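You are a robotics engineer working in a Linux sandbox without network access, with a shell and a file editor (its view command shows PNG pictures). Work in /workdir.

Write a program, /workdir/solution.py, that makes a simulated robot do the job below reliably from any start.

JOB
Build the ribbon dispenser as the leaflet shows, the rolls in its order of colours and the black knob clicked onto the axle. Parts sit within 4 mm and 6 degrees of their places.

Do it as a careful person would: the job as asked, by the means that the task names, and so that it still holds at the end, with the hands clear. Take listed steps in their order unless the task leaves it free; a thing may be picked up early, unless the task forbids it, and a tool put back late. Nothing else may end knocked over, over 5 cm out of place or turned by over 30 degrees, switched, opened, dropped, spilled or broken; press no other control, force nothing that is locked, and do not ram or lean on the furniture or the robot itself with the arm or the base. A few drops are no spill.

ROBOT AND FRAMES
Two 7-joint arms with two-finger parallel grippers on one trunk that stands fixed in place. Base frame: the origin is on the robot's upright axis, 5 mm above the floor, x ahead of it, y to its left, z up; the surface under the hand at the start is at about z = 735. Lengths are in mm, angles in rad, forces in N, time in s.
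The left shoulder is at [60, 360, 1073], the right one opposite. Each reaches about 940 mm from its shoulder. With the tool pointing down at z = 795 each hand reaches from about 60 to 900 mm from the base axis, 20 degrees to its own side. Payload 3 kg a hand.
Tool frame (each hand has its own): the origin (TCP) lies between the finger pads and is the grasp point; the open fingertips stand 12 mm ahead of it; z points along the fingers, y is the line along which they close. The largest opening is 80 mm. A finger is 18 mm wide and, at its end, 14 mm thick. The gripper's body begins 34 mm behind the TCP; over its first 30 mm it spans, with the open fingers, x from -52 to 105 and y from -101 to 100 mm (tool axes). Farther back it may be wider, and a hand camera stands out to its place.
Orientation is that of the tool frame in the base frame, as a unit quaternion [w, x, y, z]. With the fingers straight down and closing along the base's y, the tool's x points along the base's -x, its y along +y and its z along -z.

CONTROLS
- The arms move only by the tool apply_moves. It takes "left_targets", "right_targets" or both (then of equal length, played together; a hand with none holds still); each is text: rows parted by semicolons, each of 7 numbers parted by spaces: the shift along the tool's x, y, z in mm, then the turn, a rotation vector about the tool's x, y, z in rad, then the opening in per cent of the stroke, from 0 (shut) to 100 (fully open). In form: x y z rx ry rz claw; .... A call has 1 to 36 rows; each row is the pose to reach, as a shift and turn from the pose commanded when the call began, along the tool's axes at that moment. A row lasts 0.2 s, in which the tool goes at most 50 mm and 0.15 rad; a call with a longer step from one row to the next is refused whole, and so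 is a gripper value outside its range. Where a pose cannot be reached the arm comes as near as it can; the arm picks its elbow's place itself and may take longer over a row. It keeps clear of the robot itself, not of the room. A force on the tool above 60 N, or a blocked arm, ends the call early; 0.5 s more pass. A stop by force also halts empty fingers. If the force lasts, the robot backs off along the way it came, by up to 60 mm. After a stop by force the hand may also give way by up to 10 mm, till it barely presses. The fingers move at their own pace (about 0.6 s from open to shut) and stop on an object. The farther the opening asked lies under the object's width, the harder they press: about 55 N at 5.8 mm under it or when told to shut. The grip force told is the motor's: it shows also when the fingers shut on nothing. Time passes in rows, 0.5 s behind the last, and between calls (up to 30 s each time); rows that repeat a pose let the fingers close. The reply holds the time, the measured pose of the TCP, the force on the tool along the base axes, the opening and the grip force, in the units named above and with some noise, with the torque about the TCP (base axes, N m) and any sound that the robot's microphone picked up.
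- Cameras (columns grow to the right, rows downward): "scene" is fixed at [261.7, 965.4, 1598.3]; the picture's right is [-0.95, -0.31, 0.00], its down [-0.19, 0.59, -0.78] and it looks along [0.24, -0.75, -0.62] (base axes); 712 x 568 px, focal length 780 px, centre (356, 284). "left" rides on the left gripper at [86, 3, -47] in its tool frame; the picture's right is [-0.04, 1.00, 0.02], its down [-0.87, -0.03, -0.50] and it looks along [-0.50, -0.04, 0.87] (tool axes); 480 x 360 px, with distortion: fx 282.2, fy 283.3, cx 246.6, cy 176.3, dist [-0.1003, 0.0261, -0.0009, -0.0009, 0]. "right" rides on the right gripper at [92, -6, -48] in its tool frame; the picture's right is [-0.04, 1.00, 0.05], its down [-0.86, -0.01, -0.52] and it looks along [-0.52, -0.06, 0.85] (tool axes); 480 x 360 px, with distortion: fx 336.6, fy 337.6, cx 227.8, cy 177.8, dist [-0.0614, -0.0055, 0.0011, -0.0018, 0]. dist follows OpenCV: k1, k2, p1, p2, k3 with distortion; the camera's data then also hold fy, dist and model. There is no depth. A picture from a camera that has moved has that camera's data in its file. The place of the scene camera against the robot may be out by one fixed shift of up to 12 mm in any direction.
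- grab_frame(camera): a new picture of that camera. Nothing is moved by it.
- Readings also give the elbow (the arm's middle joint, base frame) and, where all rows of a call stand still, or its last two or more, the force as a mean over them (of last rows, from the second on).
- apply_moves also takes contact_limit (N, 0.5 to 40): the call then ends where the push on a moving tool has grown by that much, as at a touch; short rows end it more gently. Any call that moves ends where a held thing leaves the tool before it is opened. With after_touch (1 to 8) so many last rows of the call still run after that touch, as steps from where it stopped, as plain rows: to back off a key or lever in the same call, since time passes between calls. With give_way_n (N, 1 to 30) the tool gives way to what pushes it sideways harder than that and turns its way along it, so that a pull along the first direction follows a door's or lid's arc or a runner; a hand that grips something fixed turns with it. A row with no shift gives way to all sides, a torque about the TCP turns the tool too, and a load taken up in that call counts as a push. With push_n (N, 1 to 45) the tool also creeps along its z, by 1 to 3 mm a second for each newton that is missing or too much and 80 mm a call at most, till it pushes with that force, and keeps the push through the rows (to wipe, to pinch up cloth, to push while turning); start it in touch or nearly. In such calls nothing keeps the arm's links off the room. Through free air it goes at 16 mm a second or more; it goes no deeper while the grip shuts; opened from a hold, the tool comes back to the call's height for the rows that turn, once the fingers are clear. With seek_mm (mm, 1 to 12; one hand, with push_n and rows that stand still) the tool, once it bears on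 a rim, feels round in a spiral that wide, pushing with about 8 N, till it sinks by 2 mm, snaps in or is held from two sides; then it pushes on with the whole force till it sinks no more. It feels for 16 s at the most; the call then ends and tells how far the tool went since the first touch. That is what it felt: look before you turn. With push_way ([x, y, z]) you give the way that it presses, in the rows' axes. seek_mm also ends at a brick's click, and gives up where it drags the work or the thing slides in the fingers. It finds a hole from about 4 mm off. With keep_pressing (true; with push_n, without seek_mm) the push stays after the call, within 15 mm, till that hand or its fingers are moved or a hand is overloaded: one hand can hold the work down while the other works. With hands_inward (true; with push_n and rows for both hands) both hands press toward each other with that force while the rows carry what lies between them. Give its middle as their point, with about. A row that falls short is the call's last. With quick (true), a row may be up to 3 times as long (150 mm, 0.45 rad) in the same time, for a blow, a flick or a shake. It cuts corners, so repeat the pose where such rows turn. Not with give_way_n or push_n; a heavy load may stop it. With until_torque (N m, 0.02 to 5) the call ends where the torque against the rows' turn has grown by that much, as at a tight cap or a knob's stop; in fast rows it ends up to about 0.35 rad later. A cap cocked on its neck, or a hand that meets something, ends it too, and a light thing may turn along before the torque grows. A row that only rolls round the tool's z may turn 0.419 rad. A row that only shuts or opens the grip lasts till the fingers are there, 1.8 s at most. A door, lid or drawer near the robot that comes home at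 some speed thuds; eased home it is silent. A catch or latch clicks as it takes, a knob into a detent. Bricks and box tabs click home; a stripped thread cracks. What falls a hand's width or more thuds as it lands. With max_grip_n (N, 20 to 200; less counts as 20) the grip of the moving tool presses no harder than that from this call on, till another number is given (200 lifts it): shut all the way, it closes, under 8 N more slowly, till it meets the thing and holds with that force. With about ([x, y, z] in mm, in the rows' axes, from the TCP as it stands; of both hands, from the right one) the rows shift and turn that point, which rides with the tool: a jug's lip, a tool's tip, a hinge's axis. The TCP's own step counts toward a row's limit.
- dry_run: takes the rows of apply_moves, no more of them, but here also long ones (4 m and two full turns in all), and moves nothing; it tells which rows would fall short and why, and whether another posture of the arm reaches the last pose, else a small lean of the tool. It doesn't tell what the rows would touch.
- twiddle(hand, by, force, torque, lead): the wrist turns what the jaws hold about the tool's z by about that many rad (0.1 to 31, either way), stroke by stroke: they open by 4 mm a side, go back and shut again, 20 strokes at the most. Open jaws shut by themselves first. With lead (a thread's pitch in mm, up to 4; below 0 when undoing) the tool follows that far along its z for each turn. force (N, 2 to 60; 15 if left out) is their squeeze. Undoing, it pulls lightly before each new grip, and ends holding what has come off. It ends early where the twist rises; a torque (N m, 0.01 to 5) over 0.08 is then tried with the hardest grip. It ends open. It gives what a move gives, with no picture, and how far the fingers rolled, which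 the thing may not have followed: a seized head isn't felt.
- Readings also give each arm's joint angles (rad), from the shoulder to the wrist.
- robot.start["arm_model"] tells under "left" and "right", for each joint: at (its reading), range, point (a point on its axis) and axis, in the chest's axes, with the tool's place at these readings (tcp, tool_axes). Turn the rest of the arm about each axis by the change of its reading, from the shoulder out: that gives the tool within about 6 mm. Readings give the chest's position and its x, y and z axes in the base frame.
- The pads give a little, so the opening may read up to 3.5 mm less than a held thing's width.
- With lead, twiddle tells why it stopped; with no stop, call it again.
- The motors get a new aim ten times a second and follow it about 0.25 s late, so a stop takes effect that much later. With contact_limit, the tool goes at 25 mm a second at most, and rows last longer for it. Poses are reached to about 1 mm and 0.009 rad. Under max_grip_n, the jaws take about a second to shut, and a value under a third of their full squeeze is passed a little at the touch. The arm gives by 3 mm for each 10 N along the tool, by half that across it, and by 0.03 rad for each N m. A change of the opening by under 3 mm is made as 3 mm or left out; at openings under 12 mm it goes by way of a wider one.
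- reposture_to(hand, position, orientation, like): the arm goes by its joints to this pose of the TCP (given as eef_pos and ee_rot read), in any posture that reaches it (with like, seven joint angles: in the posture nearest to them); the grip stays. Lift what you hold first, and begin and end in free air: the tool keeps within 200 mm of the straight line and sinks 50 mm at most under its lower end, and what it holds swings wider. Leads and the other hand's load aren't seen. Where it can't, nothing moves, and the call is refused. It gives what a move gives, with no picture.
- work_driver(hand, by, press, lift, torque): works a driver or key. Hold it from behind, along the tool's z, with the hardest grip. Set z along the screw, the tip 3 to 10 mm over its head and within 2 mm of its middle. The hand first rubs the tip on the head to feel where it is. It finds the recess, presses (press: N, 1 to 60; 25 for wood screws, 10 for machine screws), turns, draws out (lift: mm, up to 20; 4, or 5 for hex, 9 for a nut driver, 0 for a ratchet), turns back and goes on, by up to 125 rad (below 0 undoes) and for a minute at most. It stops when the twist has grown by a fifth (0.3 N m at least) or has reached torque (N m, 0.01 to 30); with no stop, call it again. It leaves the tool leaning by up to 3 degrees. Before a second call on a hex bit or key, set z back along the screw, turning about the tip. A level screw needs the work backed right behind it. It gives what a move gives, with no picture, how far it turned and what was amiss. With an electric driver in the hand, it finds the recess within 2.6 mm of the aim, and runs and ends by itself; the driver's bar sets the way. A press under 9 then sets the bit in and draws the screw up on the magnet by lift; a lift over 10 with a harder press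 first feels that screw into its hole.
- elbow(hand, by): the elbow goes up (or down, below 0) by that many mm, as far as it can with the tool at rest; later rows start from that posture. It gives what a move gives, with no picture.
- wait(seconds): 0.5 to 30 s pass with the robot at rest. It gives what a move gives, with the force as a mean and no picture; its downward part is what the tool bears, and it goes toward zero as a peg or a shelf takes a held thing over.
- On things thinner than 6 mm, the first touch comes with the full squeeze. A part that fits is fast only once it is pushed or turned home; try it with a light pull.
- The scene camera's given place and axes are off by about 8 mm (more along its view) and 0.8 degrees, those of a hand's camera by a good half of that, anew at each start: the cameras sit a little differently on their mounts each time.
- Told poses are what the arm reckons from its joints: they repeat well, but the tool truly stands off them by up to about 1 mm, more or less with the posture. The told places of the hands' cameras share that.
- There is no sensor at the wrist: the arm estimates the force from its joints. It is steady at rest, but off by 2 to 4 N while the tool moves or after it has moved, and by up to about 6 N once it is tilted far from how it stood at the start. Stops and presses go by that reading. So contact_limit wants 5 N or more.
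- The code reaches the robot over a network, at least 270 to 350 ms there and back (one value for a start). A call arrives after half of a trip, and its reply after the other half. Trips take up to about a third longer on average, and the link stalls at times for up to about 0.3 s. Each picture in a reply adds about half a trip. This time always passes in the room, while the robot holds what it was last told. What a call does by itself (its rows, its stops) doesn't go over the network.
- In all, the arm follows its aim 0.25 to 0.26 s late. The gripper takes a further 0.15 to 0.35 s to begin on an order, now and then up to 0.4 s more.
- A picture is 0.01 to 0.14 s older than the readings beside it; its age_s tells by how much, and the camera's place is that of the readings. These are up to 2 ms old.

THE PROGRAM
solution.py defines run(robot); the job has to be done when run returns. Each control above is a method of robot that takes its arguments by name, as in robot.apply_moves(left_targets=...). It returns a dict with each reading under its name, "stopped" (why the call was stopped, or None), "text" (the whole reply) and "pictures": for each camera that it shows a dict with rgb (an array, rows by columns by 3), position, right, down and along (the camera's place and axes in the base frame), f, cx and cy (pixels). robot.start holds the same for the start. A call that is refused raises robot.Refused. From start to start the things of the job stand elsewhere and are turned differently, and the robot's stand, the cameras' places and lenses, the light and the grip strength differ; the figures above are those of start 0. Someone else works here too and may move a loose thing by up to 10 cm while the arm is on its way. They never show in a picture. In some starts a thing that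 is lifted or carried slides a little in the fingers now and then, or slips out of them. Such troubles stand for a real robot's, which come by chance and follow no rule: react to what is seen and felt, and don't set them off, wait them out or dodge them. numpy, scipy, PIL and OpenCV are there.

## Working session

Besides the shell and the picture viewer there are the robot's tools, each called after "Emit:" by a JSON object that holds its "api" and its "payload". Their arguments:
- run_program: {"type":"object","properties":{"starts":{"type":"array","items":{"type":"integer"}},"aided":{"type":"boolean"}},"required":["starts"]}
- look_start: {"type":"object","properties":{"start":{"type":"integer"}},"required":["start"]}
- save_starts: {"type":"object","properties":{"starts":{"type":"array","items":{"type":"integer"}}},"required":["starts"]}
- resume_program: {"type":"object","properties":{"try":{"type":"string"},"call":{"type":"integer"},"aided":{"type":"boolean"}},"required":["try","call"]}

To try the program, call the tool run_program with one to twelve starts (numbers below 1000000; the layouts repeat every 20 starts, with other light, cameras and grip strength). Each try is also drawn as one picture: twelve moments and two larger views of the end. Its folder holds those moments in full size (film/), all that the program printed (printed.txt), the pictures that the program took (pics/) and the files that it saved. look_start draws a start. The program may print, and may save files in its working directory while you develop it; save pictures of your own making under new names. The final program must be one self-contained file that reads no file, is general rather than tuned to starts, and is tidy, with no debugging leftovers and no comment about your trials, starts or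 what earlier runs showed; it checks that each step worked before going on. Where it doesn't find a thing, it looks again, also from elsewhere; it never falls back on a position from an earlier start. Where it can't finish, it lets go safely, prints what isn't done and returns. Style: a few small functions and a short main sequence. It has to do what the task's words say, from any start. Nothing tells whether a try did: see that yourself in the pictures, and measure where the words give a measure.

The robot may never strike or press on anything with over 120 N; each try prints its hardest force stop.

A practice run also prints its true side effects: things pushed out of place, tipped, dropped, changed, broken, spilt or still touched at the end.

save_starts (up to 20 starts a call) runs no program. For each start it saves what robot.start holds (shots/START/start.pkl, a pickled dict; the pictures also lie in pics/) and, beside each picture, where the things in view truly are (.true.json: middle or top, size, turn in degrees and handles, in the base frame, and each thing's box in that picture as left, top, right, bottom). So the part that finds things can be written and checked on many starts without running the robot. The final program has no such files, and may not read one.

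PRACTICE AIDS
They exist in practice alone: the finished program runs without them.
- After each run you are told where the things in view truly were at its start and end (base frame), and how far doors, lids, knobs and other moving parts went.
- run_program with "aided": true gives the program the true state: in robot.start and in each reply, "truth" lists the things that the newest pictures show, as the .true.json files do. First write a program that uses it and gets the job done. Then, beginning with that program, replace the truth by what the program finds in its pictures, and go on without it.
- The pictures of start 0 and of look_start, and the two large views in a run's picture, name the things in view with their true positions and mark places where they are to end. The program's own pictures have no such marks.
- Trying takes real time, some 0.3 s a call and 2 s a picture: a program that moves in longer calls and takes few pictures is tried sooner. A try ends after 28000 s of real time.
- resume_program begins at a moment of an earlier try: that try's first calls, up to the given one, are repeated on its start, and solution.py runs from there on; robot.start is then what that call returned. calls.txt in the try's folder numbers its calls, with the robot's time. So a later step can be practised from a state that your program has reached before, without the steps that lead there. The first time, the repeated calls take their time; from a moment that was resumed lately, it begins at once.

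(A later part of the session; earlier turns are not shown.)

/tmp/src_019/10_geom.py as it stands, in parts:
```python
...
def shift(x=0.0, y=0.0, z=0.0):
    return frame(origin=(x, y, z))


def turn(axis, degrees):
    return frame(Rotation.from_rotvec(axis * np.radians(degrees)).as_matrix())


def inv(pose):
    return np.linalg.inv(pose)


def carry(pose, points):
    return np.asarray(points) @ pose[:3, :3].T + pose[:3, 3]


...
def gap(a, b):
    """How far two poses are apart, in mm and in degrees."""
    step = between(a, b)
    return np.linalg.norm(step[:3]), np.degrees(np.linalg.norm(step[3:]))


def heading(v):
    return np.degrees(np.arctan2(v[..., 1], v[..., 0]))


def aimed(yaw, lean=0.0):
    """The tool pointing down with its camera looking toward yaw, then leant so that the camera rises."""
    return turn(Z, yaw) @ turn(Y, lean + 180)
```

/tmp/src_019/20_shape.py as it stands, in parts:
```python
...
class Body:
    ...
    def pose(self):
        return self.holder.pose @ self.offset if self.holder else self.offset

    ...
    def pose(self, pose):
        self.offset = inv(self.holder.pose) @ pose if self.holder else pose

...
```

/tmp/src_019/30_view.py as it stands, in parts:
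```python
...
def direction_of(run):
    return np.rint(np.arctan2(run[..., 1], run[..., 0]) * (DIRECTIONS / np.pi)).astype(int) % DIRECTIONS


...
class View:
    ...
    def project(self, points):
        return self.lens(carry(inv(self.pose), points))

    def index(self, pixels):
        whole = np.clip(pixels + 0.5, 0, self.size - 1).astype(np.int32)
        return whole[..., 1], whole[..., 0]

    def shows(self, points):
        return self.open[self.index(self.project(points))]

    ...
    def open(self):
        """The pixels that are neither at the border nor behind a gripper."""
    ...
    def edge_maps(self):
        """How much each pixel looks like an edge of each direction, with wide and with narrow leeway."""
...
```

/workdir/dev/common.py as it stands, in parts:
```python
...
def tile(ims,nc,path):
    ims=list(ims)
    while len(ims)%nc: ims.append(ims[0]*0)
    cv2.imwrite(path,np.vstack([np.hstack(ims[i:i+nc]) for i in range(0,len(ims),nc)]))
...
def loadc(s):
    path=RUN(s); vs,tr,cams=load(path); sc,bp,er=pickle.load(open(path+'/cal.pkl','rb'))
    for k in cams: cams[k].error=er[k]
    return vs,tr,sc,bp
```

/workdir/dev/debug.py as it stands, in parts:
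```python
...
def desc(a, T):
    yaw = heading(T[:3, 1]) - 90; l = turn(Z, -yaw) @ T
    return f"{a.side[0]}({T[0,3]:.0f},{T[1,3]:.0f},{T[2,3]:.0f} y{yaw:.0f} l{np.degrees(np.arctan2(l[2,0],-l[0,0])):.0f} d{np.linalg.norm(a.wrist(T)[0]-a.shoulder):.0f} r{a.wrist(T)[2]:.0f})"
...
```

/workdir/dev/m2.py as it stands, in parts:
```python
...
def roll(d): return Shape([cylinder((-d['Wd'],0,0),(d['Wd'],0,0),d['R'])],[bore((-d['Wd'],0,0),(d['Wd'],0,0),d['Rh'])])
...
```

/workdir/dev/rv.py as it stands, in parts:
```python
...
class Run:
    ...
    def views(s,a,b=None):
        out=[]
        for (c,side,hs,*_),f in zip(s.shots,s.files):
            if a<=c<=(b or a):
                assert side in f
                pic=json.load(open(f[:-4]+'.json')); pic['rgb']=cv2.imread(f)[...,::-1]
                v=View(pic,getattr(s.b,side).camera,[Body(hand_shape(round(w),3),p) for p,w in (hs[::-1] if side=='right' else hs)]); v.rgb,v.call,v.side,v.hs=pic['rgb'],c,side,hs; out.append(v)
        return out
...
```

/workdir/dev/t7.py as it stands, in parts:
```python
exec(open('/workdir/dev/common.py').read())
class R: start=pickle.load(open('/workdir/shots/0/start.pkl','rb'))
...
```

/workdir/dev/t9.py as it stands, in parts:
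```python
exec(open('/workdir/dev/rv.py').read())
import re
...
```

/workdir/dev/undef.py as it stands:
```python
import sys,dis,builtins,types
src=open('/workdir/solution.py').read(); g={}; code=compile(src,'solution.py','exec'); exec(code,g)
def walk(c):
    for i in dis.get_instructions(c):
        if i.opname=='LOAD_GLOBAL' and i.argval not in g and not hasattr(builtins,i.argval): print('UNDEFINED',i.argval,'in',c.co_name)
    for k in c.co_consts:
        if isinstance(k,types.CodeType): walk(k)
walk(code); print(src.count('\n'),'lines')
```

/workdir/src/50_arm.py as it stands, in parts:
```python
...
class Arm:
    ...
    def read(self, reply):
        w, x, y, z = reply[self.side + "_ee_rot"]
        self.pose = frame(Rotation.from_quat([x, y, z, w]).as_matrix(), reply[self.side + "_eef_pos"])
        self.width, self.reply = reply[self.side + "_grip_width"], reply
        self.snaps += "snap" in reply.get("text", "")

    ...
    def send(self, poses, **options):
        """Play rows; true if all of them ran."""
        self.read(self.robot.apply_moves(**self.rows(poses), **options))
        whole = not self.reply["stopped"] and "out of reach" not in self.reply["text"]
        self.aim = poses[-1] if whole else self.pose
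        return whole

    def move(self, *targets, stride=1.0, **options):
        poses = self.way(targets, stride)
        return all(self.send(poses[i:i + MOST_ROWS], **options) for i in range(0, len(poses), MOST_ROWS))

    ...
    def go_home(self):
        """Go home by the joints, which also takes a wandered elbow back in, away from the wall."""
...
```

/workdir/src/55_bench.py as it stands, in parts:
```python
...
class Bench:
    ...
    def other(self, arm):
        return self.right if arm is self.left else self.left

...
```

```bash
cd /workdir; ls runs | tr '\n' ' '; cat dev/common.py; sed -n 1,158p src/20_shape.py | grep -n "class \|def " 
```

```text
002_start1 003_start6 005_start6 006_start6 007_start6 008_start0 008_start1 008_start2 008_start3 008_start4 008_start5 008_start6 008_start7 008_start8 008_start9 009_start10 009_start11 009_start12 009_start13 009_start14 009_start15 009_start16 009_start17 009_start18 009_start19 010_start0 010_start11 011_start0 011_start11 012_start0 012_start11 012_start14 013_start0 013_start11 013_start14 013_start5 014_start14 015_start0 015_start11 015_start14 015_start3 015_start6 015_start7 016_start0 016_start11 016_start14 016_start17 016_start19 016_start3 016_start6 016_start7 017_start14 018_start0 018_start14 018_start3 018_start4 018_start6 018_start7 019_start1 019_start19 019_start2 019_start5 019_start8 019_start9 020_start18 021_start1 021_start10 021_start11 021_start12 021_start19 021_start5 import glob,pickle,time,sys,os
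os.environ['OMP_NUM_THREADS']='1'; os.environ['OPENBLAS_NUM_THREADS']='1'
for f in sorted(glob.glob('/workdir/src/*.py')): exec(compile(open(f).read(),f,'exec'))
cv2.setNumThreads(1)
np.set_printoptions(precision=2,suppress=True,linewidth=200)
def load(path):
    sh,tr=pickle.load(open(path+'/shots.pkl','rb'))
    cams={'left':Camera(None),'right':Camera(None)}; vs=[]
    for tag,side,pic,hs in sh:
        if side=='right': hs=hs[::-1]
        v=View(pic,cams[side],[Body(hand_shape(round(w),3),p) for p,w in hs]); v.tag,v.side,v.rgb=tag,side,pic['rgb']; vs.append(v)
    return vs,tr,cams
def draw(v,bodies,sc=2,others=()):
    im=cv2.resize(np.ascontiguousarray(v.rgb[...,::-1]),None,fx=sc,fy=sc,interpolation=cv2.INTER_CUBIC)
    v.sway=getattr(v,'last_sway',v.sway)
    for b in bodies:
        P,_,m,w=sight(b,v,{*bodies,*others}-{b},2)
        if len(P):
          for p,e,w1 in zip(v.project(P),m,w): cv2.circle(im,tuple((((p+.5)*sc-.5)*8).astype(int)),5,(255,0,0) if w1<.3 else (0,255,0) if abs(e)<.8 else (0,0,255),-1,cv2.LINE_AA,3)
    v.sway=np.zeros(6)
    return np.ascontiguousarray(im[::-1,::-1])
def tile(ims,nc,path):
    ims=list(ims)
    while len(ims)%nc: ims.append(ims[0]*0)
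    cv2.imwrite(path,np.vstack([np.hstack(ims[i:i+nc]) for i in range(0,len(ims),nc)]))
def RUN(s): return f'/workdir/runs/00{8+(int(s)>9)}_start{s}'
def loadc(s):
    path=RUN(s); vs,tr,cams=load(path); sc,bp,er=pickle.load(open(path+'/cal.pkl','rb'))
    for k in cams: cams[k].error=er[k]
    return vs,tr,sc,bp
8:class Solid:
15:    def __init__(self, corners, edges=None, material=WOOD):
22:    def creases(self, hull):
32:def spaced(a, b, most=200):
36:def box(xs, ys, zs):
40:def rim(centre, radius, facing, faces=(END, SIDE)):
51:def cylinder(axis, start, end, radius, tapers=((0, 0), (0, 0)), material=WOOD):
64:def bore(centre, axis, half_length, radius):
68:def spots(xs, ys, zs, normal, material):
73:class Shape:
76:    def __init__(self, solids, holes=(), patches=()):
87:    def scaled(self, factor):
95:    def samples(self, count):
98:    def depth(self, points):
102:    def hides(self, eye, points):
113:def outline(edges, eye):
124:class Body:
127:    def __init__(self, shape, pose=SAME, holder=None):
132:    def pose(self):
136:    def pose(self, pose):
140:    def held(self):
144:    def corners(self):
147:    def pass_to(self, holder):
151:    def depth(self, points):
154:    def hides(self, eye, points):
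```

```bash
cd /workdir; cat > /tmp/w.py <<'E'
exec(open('/workdir/dev/common.py').read())
def ortho(vs,z):
    g=np.mgrid[1150:250:-2,-300:-1000:-2].transpose(1,2,0); P=np.dstack([g,np.full(g.shape[:2],z)])
    acc=np.zeros((*g.shape[:2],3)); n=np.zeros(g.shape[:2])
    for v in vs:
        m=v.shows(P)&(carry(inv(v.pose),P)[...,2]>50); im=cv2.remap(v.image,np.float32(v.project(P)),None,cv2.INTER_LINEAR); acc+=im*m[...,None]; n+=m
    return np.uint8(np.clip(acc/np.maximum(n,1)[...,None]*180,0,255))[...,::-1]
ims=[]
for s in range(20):
    vs,tr,sc,bp=loadc(s)
    use=[v for v in vs[:12] if v.side=='right']
    if s==0: print([(v.tag,v.pose[:3,3].round()) for v in use])
    im=cv2.resize(ortho(use,bp[2,3]),None,fx=.6,fy=.6); cv2.putText(im,str(s),(170,260),0,.7,(0,255,255),2); ims.append(im)
tile(ims,7,'/tmp/o.png')
E
python3 /tmp/w.py
```

```text
[]
```

View /tmp/o.png

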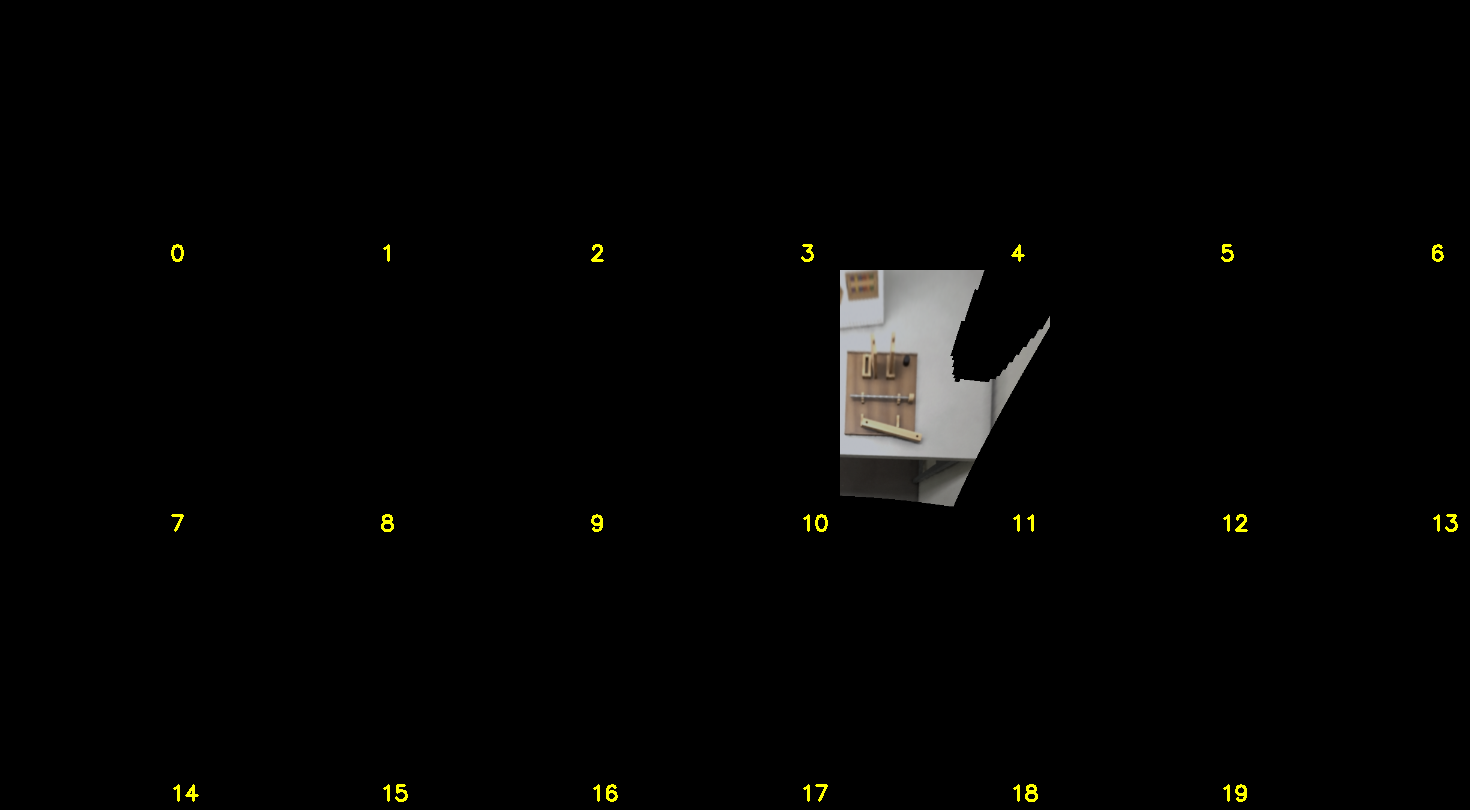

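```bash
cd /workdir; sed -i "s/use=\[v for v in vs\[:12\] if v.side=='right'\]/use=[v for v in vs if v.side=='right'][:5]/" /tmp/w.py; python3 /tmp/w.py
```

```text
[('survey', array([ 360., -438., 1159.])), ('survey', array([ 554., -389., 1127.])), ('survey', array([ 555., -121., 1126.])), ('survey', array([ 453.,  -69., 1066.])), ('survey', array([ 359., -119., 1159.]))]
```

View /tmp/o.png

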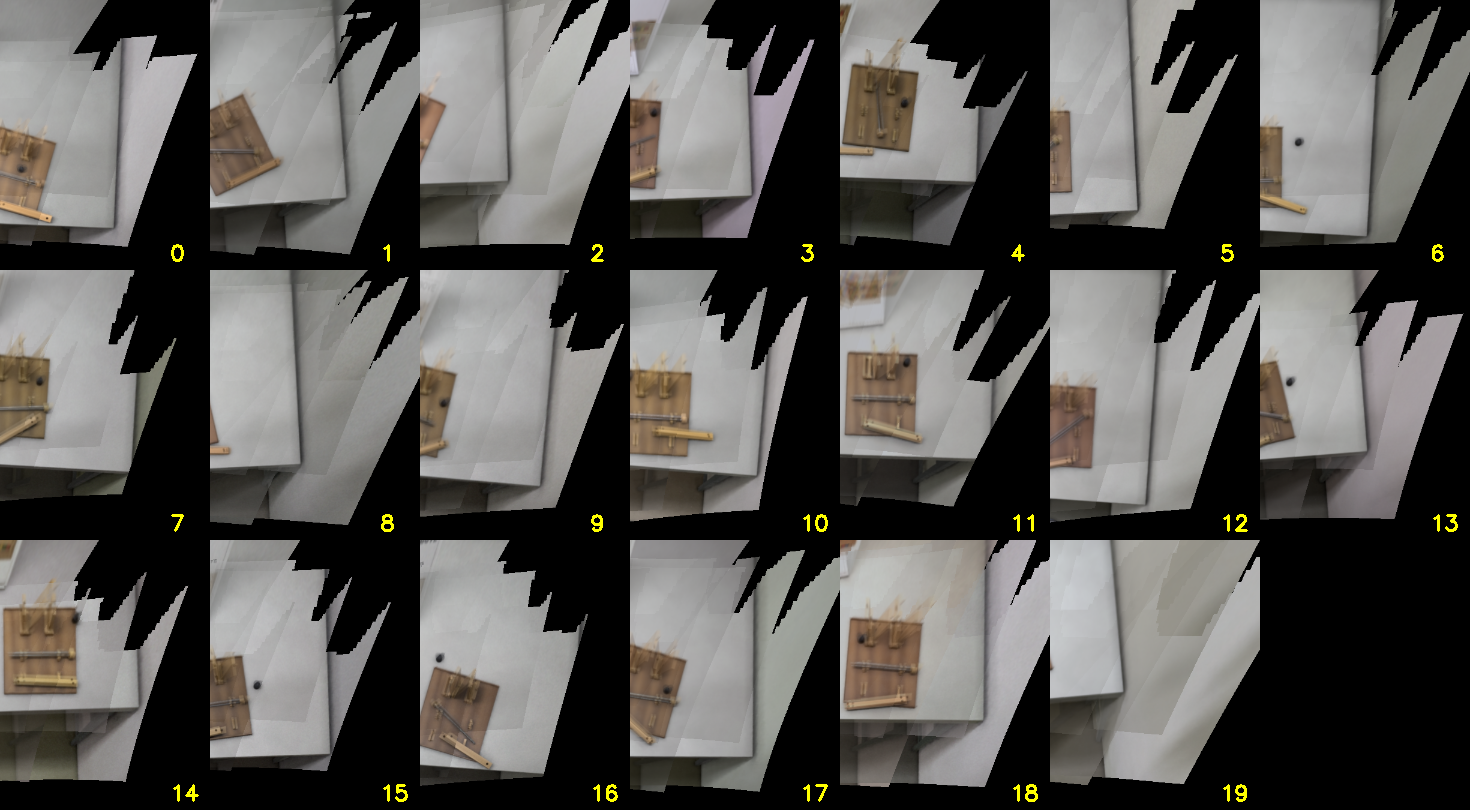

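```bash
cd /workdir; cat > /tmp/w2.py <<'E'
exec(open('/workdir/dev/rv.py').read())
def wall_scores(table,sign,views):
    lines=np.array([shift(700,y*sign,table)@turn(Z,a) for y in range(480,900,3) for a in np.arange(-12,12.1,0.5)])
    pts=np.einsum('nij,mj->nmi',lines[:,:3],np.array([(x,0,0,1) for x in range(-200,301,10)]))
    s=np.zeros((2,len(lines)))
    for v in views:
        px=v.project(pts); at=v.index(px); seen=v.open[at]
        s+=(v.edge_maps[1][(direction_of(np.gradient(px,axis=1)),*at)]*seen).sum(1),seen.sum(1)
    return lines,s[0]/(s[1]+15)
for name in sys.argv[1:]:
    r=Run(name); b=r.b
    for arm in b.arms:
        vs=[v for v in r.views(0,40) if v.side==arm.side][:5]
        lines,sc=wall_scores(b.table,arm.sign,vs)
        C=np.vstack([x.corners for x in b.boards])
        ok=(arm.sign*np.einsum('nj,nmj->nm',lines[:,:3,1],C-lines[:,None,:3,3])).max(1)<-30
        sc=sc*ok; i=np.argmax(sc); other=sc[np.abs(lines[:,1,3]-lines[i,1,3])>35].max()
        print(name,arm.side,lines[i,1,3],heading(lines[i,:3,0]).round(1),sc[i].round(2),other.round(2),end=' | ')
    print()
E
python3 /tmp/w2.py 021_start{1,10,11,12,19,5} 019_start{2,8,9} 018_start{0,3,4,6,7,14}
```

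```text
021_start1 left 801.0 4.5 0.78 0.38 | 021_start1 right -738.0 4.5 0.75 0.28 | 
021_start10 left 798.0 -4.0 0.61 0.39 | 021_start10 right -738.0 -5.5 0.61 0.47 | 
021_start11 left 732.0 -2.0 0.71 0.42 | 021_start11 right -801.0 -2.5 0.45 0.27 | 
021_start12 left 678.0 -4.0 0.36 0.32 | 021_start12 right -639.0 -4.0 0.74 0.18 | 
021_start19 left 786.0 -5.0 0.38 0.31 | 021_start19 right -540.0 5.5 0.67 0.37 | 
021_start5 left 708.0 -12.0 0.33 0.25 | 021_start5 right -588.0 3.0 0.75 0.19 | 
019_start2 left 729.0 7.0 0.38 0.17 | 019_start2 right -588.0 2.0 0.77 0.34 | 
019_start8 left 714.0 -9.5 0.35 0.33 | 019_start8 right -591.0 3.0 0.84 0.35 | 
019_start9 left 822.0 -5.0 0.6 0.4 | 019_start9 right -723.0 -5.0 0.78 0.3 | 
018_start0 left 843.0 -2.0 0.56 0.45 | 018_start0 right -690.0 -2.5 0.8 0.26 | 
018_start3 left 837.0 2.5 0.6 0.45 | 018_start3 right -708.0 1.5 0.64 0.21 | 
018_start4 left 780.0 -2.0 0.72 0.43 | 018_start4 right -756.0 -2.0 0.49 0.19 | 
018_start6 left 864.0 -4.0 0.52 0.42 | 018_start6 right -675.0 -3.5 0.79 0.19 | 
018_start7 left 789.0 -3.5 0.52 0.4 | 018_start7 right -747.0 -3.5 0.45 0.25 | 
018_start14 left 777.0 2.0 0.74 0.45 | 018_start14 right -756.0 1.5 0.55 0.33 | 
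```

```bash
cd /workdir; cat dev/mk.sh; cat dev/res.py; cat > /tmp/x1.py <<'E'
def run(robot):
    robot.start.setdefault("pictures", {})
    for s in ("left","right"):
        if s not in robot.start["pictures"]: robot.start["pictures"][s]=robot.grab_frame(camera=s)["pictures"][s]
    a=Arm(robot,"right")
    def show(t): r=a.reply; print(t, desc(a,a.pose), r["right_elbow"], r["right_joint angles"], [l for l in r.get("text","").split("\n") if "leant" in l])
    show("start")
    T=shift(662,-417,863)@aimed(126,-25)
    way=a.way([T],1)
    for i in range(0,len(way)-3,2): a.send(way[i:i+2]); show(i)
    a.move(shift(600,-330,1000)@aimed(0,0)); show("back")
    a.move(a.porch); show("porch"); a.go_home(); show("home")
    for y in (0,-60,0,75,0,-100,0,120,0):
        a.move(shift(630,-375,900)@aimed(y,0)); show(y)
    for y,l in ((0,25),(0,0),(90,25),(0,0),(-90,-25),(0,0)):
        a.move(shift(630,-300,900)@aimed(y,l)); show((y,l))
E
dev/mk.sh /tmp/x1.py
```

```text
#!/bin/bash
cd /workdir; cat src/*.py dev/debug.py "$@" > solution.py; python3 dev/undef.py
# res.py rundir call : build a solution that restores the state at that checkpoint
import sys,pickle,base64,os
ck=pickle.load(open(f'/workdir/runs/{sys.argv[1]}/ck.pkl','rb'))[0]; st=ck[int(sys.argv[2])]
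open('/tmp/res_tail.py','w').write(f'''
import base64
_ST = pickle.loads(base64.b64decode({base64.b64encode(pickle.dumps(st))!r}))
survey = lambda bench: restore(bench, _ST)
DBG["calls"] = {sys.argv[2]}
_run = run
def run(robot):
    robot.start["pictures"] = {{s: dict(right=X, down=Y, along=Z, position=X) for s in ("left", "right")}}
    _run(robot)
''')
os.system('/workdir/dev/mk.sh '+' '.join(sys.argv[3:4])+' /tmp/res_tail.py')
1927 lines
```

Emit:
{"api": "resume_program", "payload": {"try": "021_start12", "call": 451, "aided": true}}

```text
start 12: the program ran to its end; ended at 1026 s after 23 calls; force stops 0; side effects: none; picture: runs/022_start12/film.png
truly, at the start (base frame, mm): ribbon dispenser base middle [572.0, -11.0, 747.0], turned 168.0 degrees; ribbon roll middle [577.0, 374.0, 764.0], turned 59.0 degrees; ribbon roll middle [557.0, 278.0, 764.0], turned -6.0 degrees; ribbon roll middle [567.0, 326.0, 764.0], turned 166.0 degrees; ribbon roll middle [668.0, 281.0, 764.0], turned -114.0 degrees; ribbon roll middle [656.0, 205.0, 762.0], turned -13.0 degrees; ribbon roll middle [678.0, 329.0, 764.0], turned -66.0 degrees; wooden cheek middle [711.0, -288.0, 778.0], turned 87.0 degrees; wooden cheek middle [707.0, -364.0, 778.0], turned 87.0 degrees; steel axle middle [608.0, -344.0, 749.0], turned -142.0 degrees; wooden rail middle [499.0, -279.0, 748.0], turned 100.0 degrees; black end knob middle [748.0, -172.0, 741.0], turned -34.0 degrees; parts board middle [615.0, 304.0, 745.0], turned -101.0 degrees; parts board middle [628.0, -331.0, 742.0], turned -93.0 degrees
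truly, at the end (base frame, mm): ribbon dispenser base middle [604.0, -11.0, 747.0], turned -91.0 degrees; ribbon roll middle [613.0, 49.0, 768.0], turned -1.0 degrees; ribbon roll middle [612.0, 25.0, 768.0], turned -1.0 degrees; ribbon roll middle [612.0, 1.0, 768.0], turned -1.0 degrees; ribbon roll middle [612.0, -24.0, 768.0], turned -1.0 degrees; wooden cheek middle [613.0, 70.0, 782.0], turned -91.0 degrees; wooden cheek middle [611.0, -92.0, 782.0], turned 89.0 degrees; steel axle middle [608.0, -344.0, 749.0], turned -142.0 degrees; wooden rail middle [499.0, -279.0, 748.0], turned 100.0 degrees; black end knob middle [748.0, -172.0, 741.0], turned -34.0 degrees; parts board middle [628.0, -331.0, 742.0], turned -93.0 degrees; parts board middle [615.0, 304.0, 745.0], turned -101.0 degrees
-0.747, 0.56, 0.702, 1.997, -0.321, 0.836, -1.504] []
4 r(648,-398,867 y-257 l-13 d536 r68) [263.9, -492.9, 1290.9] [-0.815, 0.639, 0.766, 1.927, -0.316, 0.922, -1.698] []
6 r(656,-400,870 y-247 l-17 d554 r80) [269.0, -506.0, 1277.1] [-0.845, 0.703, 0.801, 1.85, -0.304, 1.009, -1.89] ['the right forearm leant on something, up to 53 N']
back r(656,-401,870 y-248 l-17 d555 r79) [271.0, -495.0, 1282.1] [-0.794, 0.672, 0.745, 1.848, -0.25, 1.007, -1.906] ['the right forearm leant on something, up to 65 N']
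porch r(550,-335,1100 y-0 l5 d485 r-48) [95.9, -322.1, 1395.0] [-0.679, -0.187, 0.689, 2.138, 0.122, 1.239, -0.045] []
home r(410,-365,1100 y0 l5 d368 r-44) [-46.9, -328.0, 1379.7] [-0.182, -0.599, 0.147, 2.546, 0.08, 1.272, -0.094] []
0 r(630,-375,899 y0 l0 d485 r-43) [234.0, -380.1, 1348.8] [-0.192, 0.312, 0.166, 2.138, -0.08, 0.702, 0.028] []
-60 r(630,-375,900 y-60 l0 d484 r-104) [233.1, -366.0, 1350.0] [-0.037, 0.305, 0.01, 2.143, -0.003, 0.693, 1.028] []
0 r(630,-375,900 y0 l0 d483 r-43) [233.1, -378.0, 1350.0] [-0.176, 0.307, 0.152, 2.145, -0.072, 0.695, 0.017] []
75 r(630,-375,900 y75 l-0 d484 r32) [233.0, -395.9, 1347.9] [-0.356, 0.325, 0.332, 2.14, -0.157, 0.703, -1.23] []
0 r(630,-375,900 y-0 l0 d484 r-43) [232.9, -377.0, 1349.0] [-0.159, 0.309, 0.134, 2.14, -0.061, 0.7, 0.016] []
-100 r(630,-375,900 y-100 l0 d483 r-144) [232.8, -356.9, 1349.9] [0.054, 0.305, -0.082, 2.145, 0.04, 0.691, 1.695] []
0 r(630,-375,900 y0 l0 d483 r-43) [233.1, -377.9, 1348.9] [-0.176, 0.309, 0.152, 2.143, -0.072, 0.695, 0.021] []
120 r(630,-375,900 y-240 l0 d484 r77) [231.9, -411.3, 1345.8] [-0.503, 0.344, 0.483, 2.138, -0.244, 0.712, -1.953] []
0 r(630,-375,900 y-0 l0 d484 r-44) [233.1, -379.0, 1349.1] [-0.182, 0.309, 0.157, 2.143, -0.073, 0.698, 0.028] []
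(0, 25) r(630,-300,900 y-0 l25 d582 r-50) [291.9, -361.9, 1303.0] [-0.077, 0.536, 0.194, 1.728, -0.051, 1.319, 0.136] []
(0, 0) r(629,-300,900 y0 l0 d486 r-51) [236.1, -359.1, 1348.1] [-0.08, 0.316, 0.187, 2.133, -0.089, 0.703, 0.166] []
(90, 25) r(630,-300,900 y-270 l25 d503 r22) [251.1, -345.2, 1338.0] [-0.026, 0.375, 0.246, 2.037, -0.649, 0.949, -0.923] []
(0, 0) r(630,-300,900 y-0 l-0 d485 r-51) [236.0, -361.2, 1348.0] [-0.099, 0.316, 0.206, 2.136, -0.103, 0.693, 0.178] []
(-90, -25) r(629,-300,900 y-90 l-25 d503 r-158) [238.0, -289.9, 1338.0] [0.511, 0.379, -0.321, 2.061, -0.415, 0.855, 2.073] []
(0, 0) r(630,-300,900 y0 l0 d487 r-51) [234.9, -346.0, 1348.0] [0.056, 0.314, 0.051, 2.129, -0.023, 0.703, 0.113] []
```

```bash
cd /workdir; head -5 runs/022_start12/printed.txt; sed -n 438,451p runs/021_start12/calls.txt
```

```text
start r(633,-375,873 y75 l-0 d485 r32) [247.1, -438.1, 1329.0] [-0.627, 0.443, 0.602, 2.126, -0.398, 0.679, -1.065] []
0 r(639,-383,871 y84 l-3 d502 r44) [252.9, -455.0, 1319.2] [-0.695, 0.501, 0.658, 2.061, -0.347, 0.759, -1.299] []
2 r(644,-390,869 y-266 l-7 d518 r56) [258.8, -470.7, 1306.9] [-0.747, 0.56, 0.702, 1.997, -0.321, 0.836, -1.504] []
4 r(648,-398,867 y-257 l-13 d536 r68) [263.9, -492.9, 1290.9] [-0.815, 0.639, 0.766, 1.927, -0.316, 0.922, -1.698] []
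6 r(656,-400,870 y-247 l-17 d554 r80) [269.0, -506.0, 1277.1] [-0.845, 0.703, 0.801, 1.85, -0.304, 1.009, -1.89] ['the right forearm leant on something, up to 53 N']
438 940.4 s apply_moves
439 940.8 s grab_frame
440 946.3 s apply_moves
441 948.3 s reposture_to
442 949.7 s wait
443 950.1 s dry_run
444 953.2 s apply_moves
445 953.6 s grab_frame
446 954.3 s dry_run
447 957.2 s apply_moves
448 957.6 s grab_frame
449 958.2 s dry_run
450 961.6 s apply_moves
451 962.1 s grab_frame
```

```bash
cd /workdir; cat > /tmp/x1.py <<'E'
def run(robot):
    a=Arm(robot,"right"); l=Arm(robot,"left"); l.go_home()
    def show(t): r=a.reply; print(t, np.round(r["right_elbow"][:2]).astype(int), r["right_joint angles"][:3:2], end="; ")
    def tuck(d):
        like=(np.array(a.reply["right_joint angles"])+[d,0,-d,0,0,0,0]).tolist(); o=np.roll(Rotation.from_matrix(a.aim[:3,:3]).as_quat(),1).tolist(); t=a.reply["clock"]
        try: a.read(robot.reposture_to(hand="right",position=a.aim[:3,3].tolist(),orientation=o,like=like)); show("tuck %.1f %.1f %.1fs"%(*gap(a.aim,a.pose),a.reply["clock"]-t))
        except robot.Refused as e: print("REF",str(e)[:100])
    for j in (-0.2,0.1,0.4):
        a.posture=[j,-0.6,-0.8*j,2.55,-0.5*j,1.3,0.5*j]
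        a.go_home(); show("\nhome")
        for y in (-60,0,75): a.move(shift(630,-375,885)@aimed(y,0)); show(y)
        a.move(shift(662,-417,880)@aimed(126,-25)); show("T")
        if j<0: tuck(0.3); tuck(0.3); tuck(0.5)
        a.move(shift(645,-112,880)@aimed(100,-28)); show("U")
        a.move(shift(840,-240,890)@aimed(75,-15)); show("V")
        if j<0: tuck(0.4)
        a.move(shift(620,0,890)@aimed(-90,-25)); show("W")
        a.move(a.porch); show("porch")
E
dev/mk.sh /tmp/x1.py
```

```text
1929 lines
```

Emit:
{"api": "resume_program", "payload": {"try": "021_start11", "call": 1, "aided": true}}

```text
start 11: the program crashed; ended at 2 s after 0 calls; force stops 0; side effects: none; picture: runs/023_start11/film.png
truly, at the start (base frame, mm): ribbon dispenser base middle [756.0, -157.0, 760.0], turned -147.0 degrees; ribbon roll middle [783.0, 93.0, 778.0], turned -22.0 degrees; ribbon roll middle [679.0, 177.0, 778.0], turned 166.0 degrees; ribbon roll middle [791.0, 193.0, 778.0], turned -7.0 degrees; ribbon roll middle [787.0, 143.0, 778.0], turned -7.0 degrees; ribbon roll middle [675.0, 127.0, 778.0], turned 5.0 degrees; ribbon roll middle [683.0, 227.0, 778.0], turned -132.0 degrees; wooden cheek middle [807.0, -415.0, 792.0], turned 99.0 degrees; wooden cheek middle [813.0, -468.0, 792.0], turned 88.0 degrees; steel axle middle [712.0, -438.0, 764.0], turned 178.0 degrees; wooden rail middle [606.0, -471.0, 763.0], turned 75.0 degrees; black end knob middle [832.0, -518.0, 760.0], turned 48.0 degrees; parts board middle [732.0, -436.0, 755.0], turned -92.0 degrees; parts board middle [731.0, 161.0, 758.0], turned -95.0 degrees
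truly, at the end (base frame, mm): ribbon dispenser base middle [756.0, -157.0, 760.0], turned -147.0 degrees; ribbon roll middle [783.0, 93.0, 778.0], turned -22.0 degrees; ribbon roll middle [679.0, 177.0, 778.0], turned 166.0 degrees; ribbon roll middle [791.0, 193.0, 778.0], turned -7.0 degrees; ribbon roll middle [787.0, 143.0, 778.0], turned -7.0 degrees; ribbon roll middle [675.0, 127.0, 778.0], turned 5.0 degrees; ribbon roll middle [683.0, 227.0, 778.0], turned -132.0 degrees; wooden cheek middle [807.0, -415.0, 792.0], turned 99.0 degrees; wooden cheek middle [813.0, -468.0, 792.0], turned 88.0 degrees; steel axle middle [712.0, -438.0, 764.0], turned 178.0 degrees; wooden rail middle [606.0, -471.0, 763.0], turned 75.0 degrees; black end knob middle [832.0, -518.0, 760.0], turned 48.0 degrees; parts board middle [732.0, -436.0, 755.0], turned -92.0 degrees; parts board middle [731.0, 161.0, 758.0], turned -95.0 degrees
Traceback (most recent call last):
  File "solution.py", line 1913, in run
    a=Arm(robot,"right"); l=Arm(robot,"left"); l.go_home()
  File "solution.py", line 825, in __init__
    self.camera = Camera(inv(self.pose) @ told_pose(robot.start["pictures"][side]))
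                                                    ~~~~~~~~~~~~~~~~~~~~~~~^^^^^^
KeyError: 'right'
```

```bash
cd /workdir; sed -i 's/^def run(robot):/def run(robot):\n    robot.start["pictures"] = {s: dict(right=X, down=Y, along=Z, position=X) for s in ("left", "right")}/' /tmp/x1.py; dev/mk.sh /tmp/x1.py
```

```text
1930 lines
```

Emit:
{"api": "resume_program", "payload": {"try": "021_start11", "call": 1, "aided": true}}

```text
start 11: the program ran to its end; ended at 98 s after 35 calls; force stops 0; side effects: none; picture: runs/024_start11/film.png
truly, at the start (base frame, mm): ribbon dispenser base middle [756.0, -157.0, 760.0], turned -147.0 degrees; ribbon roll middle [783.0, 93.0, 778.0], turned -22.0 degrees; ribbon roll middle [679.0, 177.0, 778.0], turned 166.0 degrees; ribbon roll middle [791.0, 193.0, 778.0], turned -7.0 degrees; ribbon roll middle [787.0, 143.0, 778.0], turned -7.0 degrees; ribbon roll middle [675.0, 127.0, 778.0], turned 5.0 degrees; ribbon roll middle [683.0, 227.0, 778.0], turned -132.0 degrees; wooden cheek middle [807.0, -415.0, 792.0], turned 99.0 degrees; wooden cheek middle [813.0, -468.0, 792.0], turned 88.0 degrees; steel axle middle [712.0, -438.0, 764.0], turned 178.0 degrees; wooden rail middle [606.0, -471.0, 763.0], turned 75.0 degrees; black end knob middle [832.0, -518.0, 760.0], turned 48.0 degrees; parts board middle [732.0, -436.0, 755.0], turned -92.0 degrees; parts board middle [731.0, 161.0, 758.0], turned -95.0 degrees
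truly, at the end (base frame, mm): ribbon dispenser base middle [756.0, -157.0, 760.0], turned -147.0 degrees; ribbon roll middle [783.0, 93.0, 778.0], turned -22.0 degrees; ribbon roll middle [679.0, 177.0, 778.0], turned 166.0 degrees; ribbon roll middle [791.0, 193.0, 778.0], turned -7.0 degrees; ribbon roll middle [787.0, 143.0, 778.0], turned -7.0 degrees; ribbon roll middle [675.0, 127.0, 778.0], turned 5.0 degrees; ribbon roll middle [683.0, 227.0, 778.0], turned -132.0 degrees; wooden cheek middle [807.0, -415.0, 792.0], turned 99.0 degrees; wooden cheek middle [813.0, -468.0, 792.0], turned 88.0 degrees; steel axle middle [712.0, -438.0, 764.0], turned 178.0 degrees; wooden rail middle [606.0, -471.0, 763.0], turned 75.0 degrees; black end knob middle [832.0, -518.0, 760.0], turned 48.0 degrees; parts board middle [732.0, -436.0, 755.0], turned -92.0 degrees

home [ -46 -327] [-0.185, 0.15]; -60 [ 241 -387] [-0.246, 0.22]; 0 [ 240 -403] [-0.394, 0.368]; 75 [ 239 -430] [-0.614, 0.592]; T [ 275 -520] [-0.869, 0.824]; tuck 0.4 0.1 1.3s [ 282 -487] [-0.712, 0.625]; tuck 0.1 0.2 1.4s [ 288 -455] [-0.527, 0.405]; tuck 0.8 0.1 1.7s [ 298 -405] [-0.192, 0.017]; U [ 281 -312] [0.147, 0.182]; V [ 362 -321] [0.143, -0.061]; tuck 0.5 0.3 1.4s [ 360 -300] [0.271, -0.271]; W [185 -83] [1.379, -1.026]; porch [ 117 -492] [1.414, -1.206]; 
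home [ -47 -377] [0.091, -0.093]; -60 [ 242 -359] [0.031, -0.058]; 0 [ 241 -375] [-0.126, 0.098]; 75 [ 240 -395] [-0.321, 0.295]; T [ 285 -470] [-0.618, 0.513]; U [ 298 -375] [-0.269, 0.627]; V [ 365 -359] [-0.072, 0.286]; W [ 210 -114] [1.223, -0.761]; porch [ 103 -422] [1.072, -0.953]; 
home [ -44 -427] [0.358, -0.321]; -60 [ 243 -332] [0.293, -0.319]; 0 [ 242 -350] [0.122, -0.148]; 75 [ 241 -371] [-0.087, 0.061]; T [ 293 -434] [-0.393, 0.25]; U [ 289 -343] [-0.07, 0.415]; V [ 364 -338] [0.047, 0.096]; W [ 210 -113] [1.223, -0.764]; porch [ 103 -420] [1.059, -0.944];
```

```bash
cd /workdir; cat runs/024_start11/printed.txt | head -c 900
```

```text
home [ -46 -327] [-0.185, 0.15]; -60 [ 241 -387] [-0.246, 0.22]; 0 [ 240 -403] [-0.394, 0.368]; 75 [ 239 -430] [-0.614, 0.592]; T [ 275 -520] [-0.869, 0.824]; tuck 0.4 0.1 1.3s [ 282 -487] [-0.712, 0.625]; tuck 0.1 0.2 1.4s [ 288 -455] [-0.527, 0.405]; tuck 0.8 0.1 1.7s [ 298 -405] [-0.192, 0.017]; U [ 281 -312] [0.147, 0.182]; V [ 362 -321] [0.143, -0.061]; tuck 0.5 0.3 1.4s [ 360 -300] [0.271, -0.271]; W [185 -83] [1.379, -1.026]; porch [ 117 -492] [1.414, -1.206]; 
home [ -47 -377] [0.091, -0.093]; -60 [ 242 -359] [0.031, -0.058]; 0 [ 241 -375] [-0.126, 0.098]; 75 [ 240 -395] [-0.321, 0.295]; T [ 285 -470] [-0.618, 0.513]; U [ 298 -375] [-0.269, 0.627]; V [ 365 -359] [-0.072, 0.286]; W [ 210 -114] [1.223, -0.761]; porch [ 103 -422] [1.072, -0.953]; 
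home [ -44 -427] [0.358, -0.321]; -60 [ 243 -332] [0.293, -0.319]; 0 [ 242 -350] [0.122, -0.148]; 75 [ 241 -371] [-0.087, 0.061]; T [ 29
```

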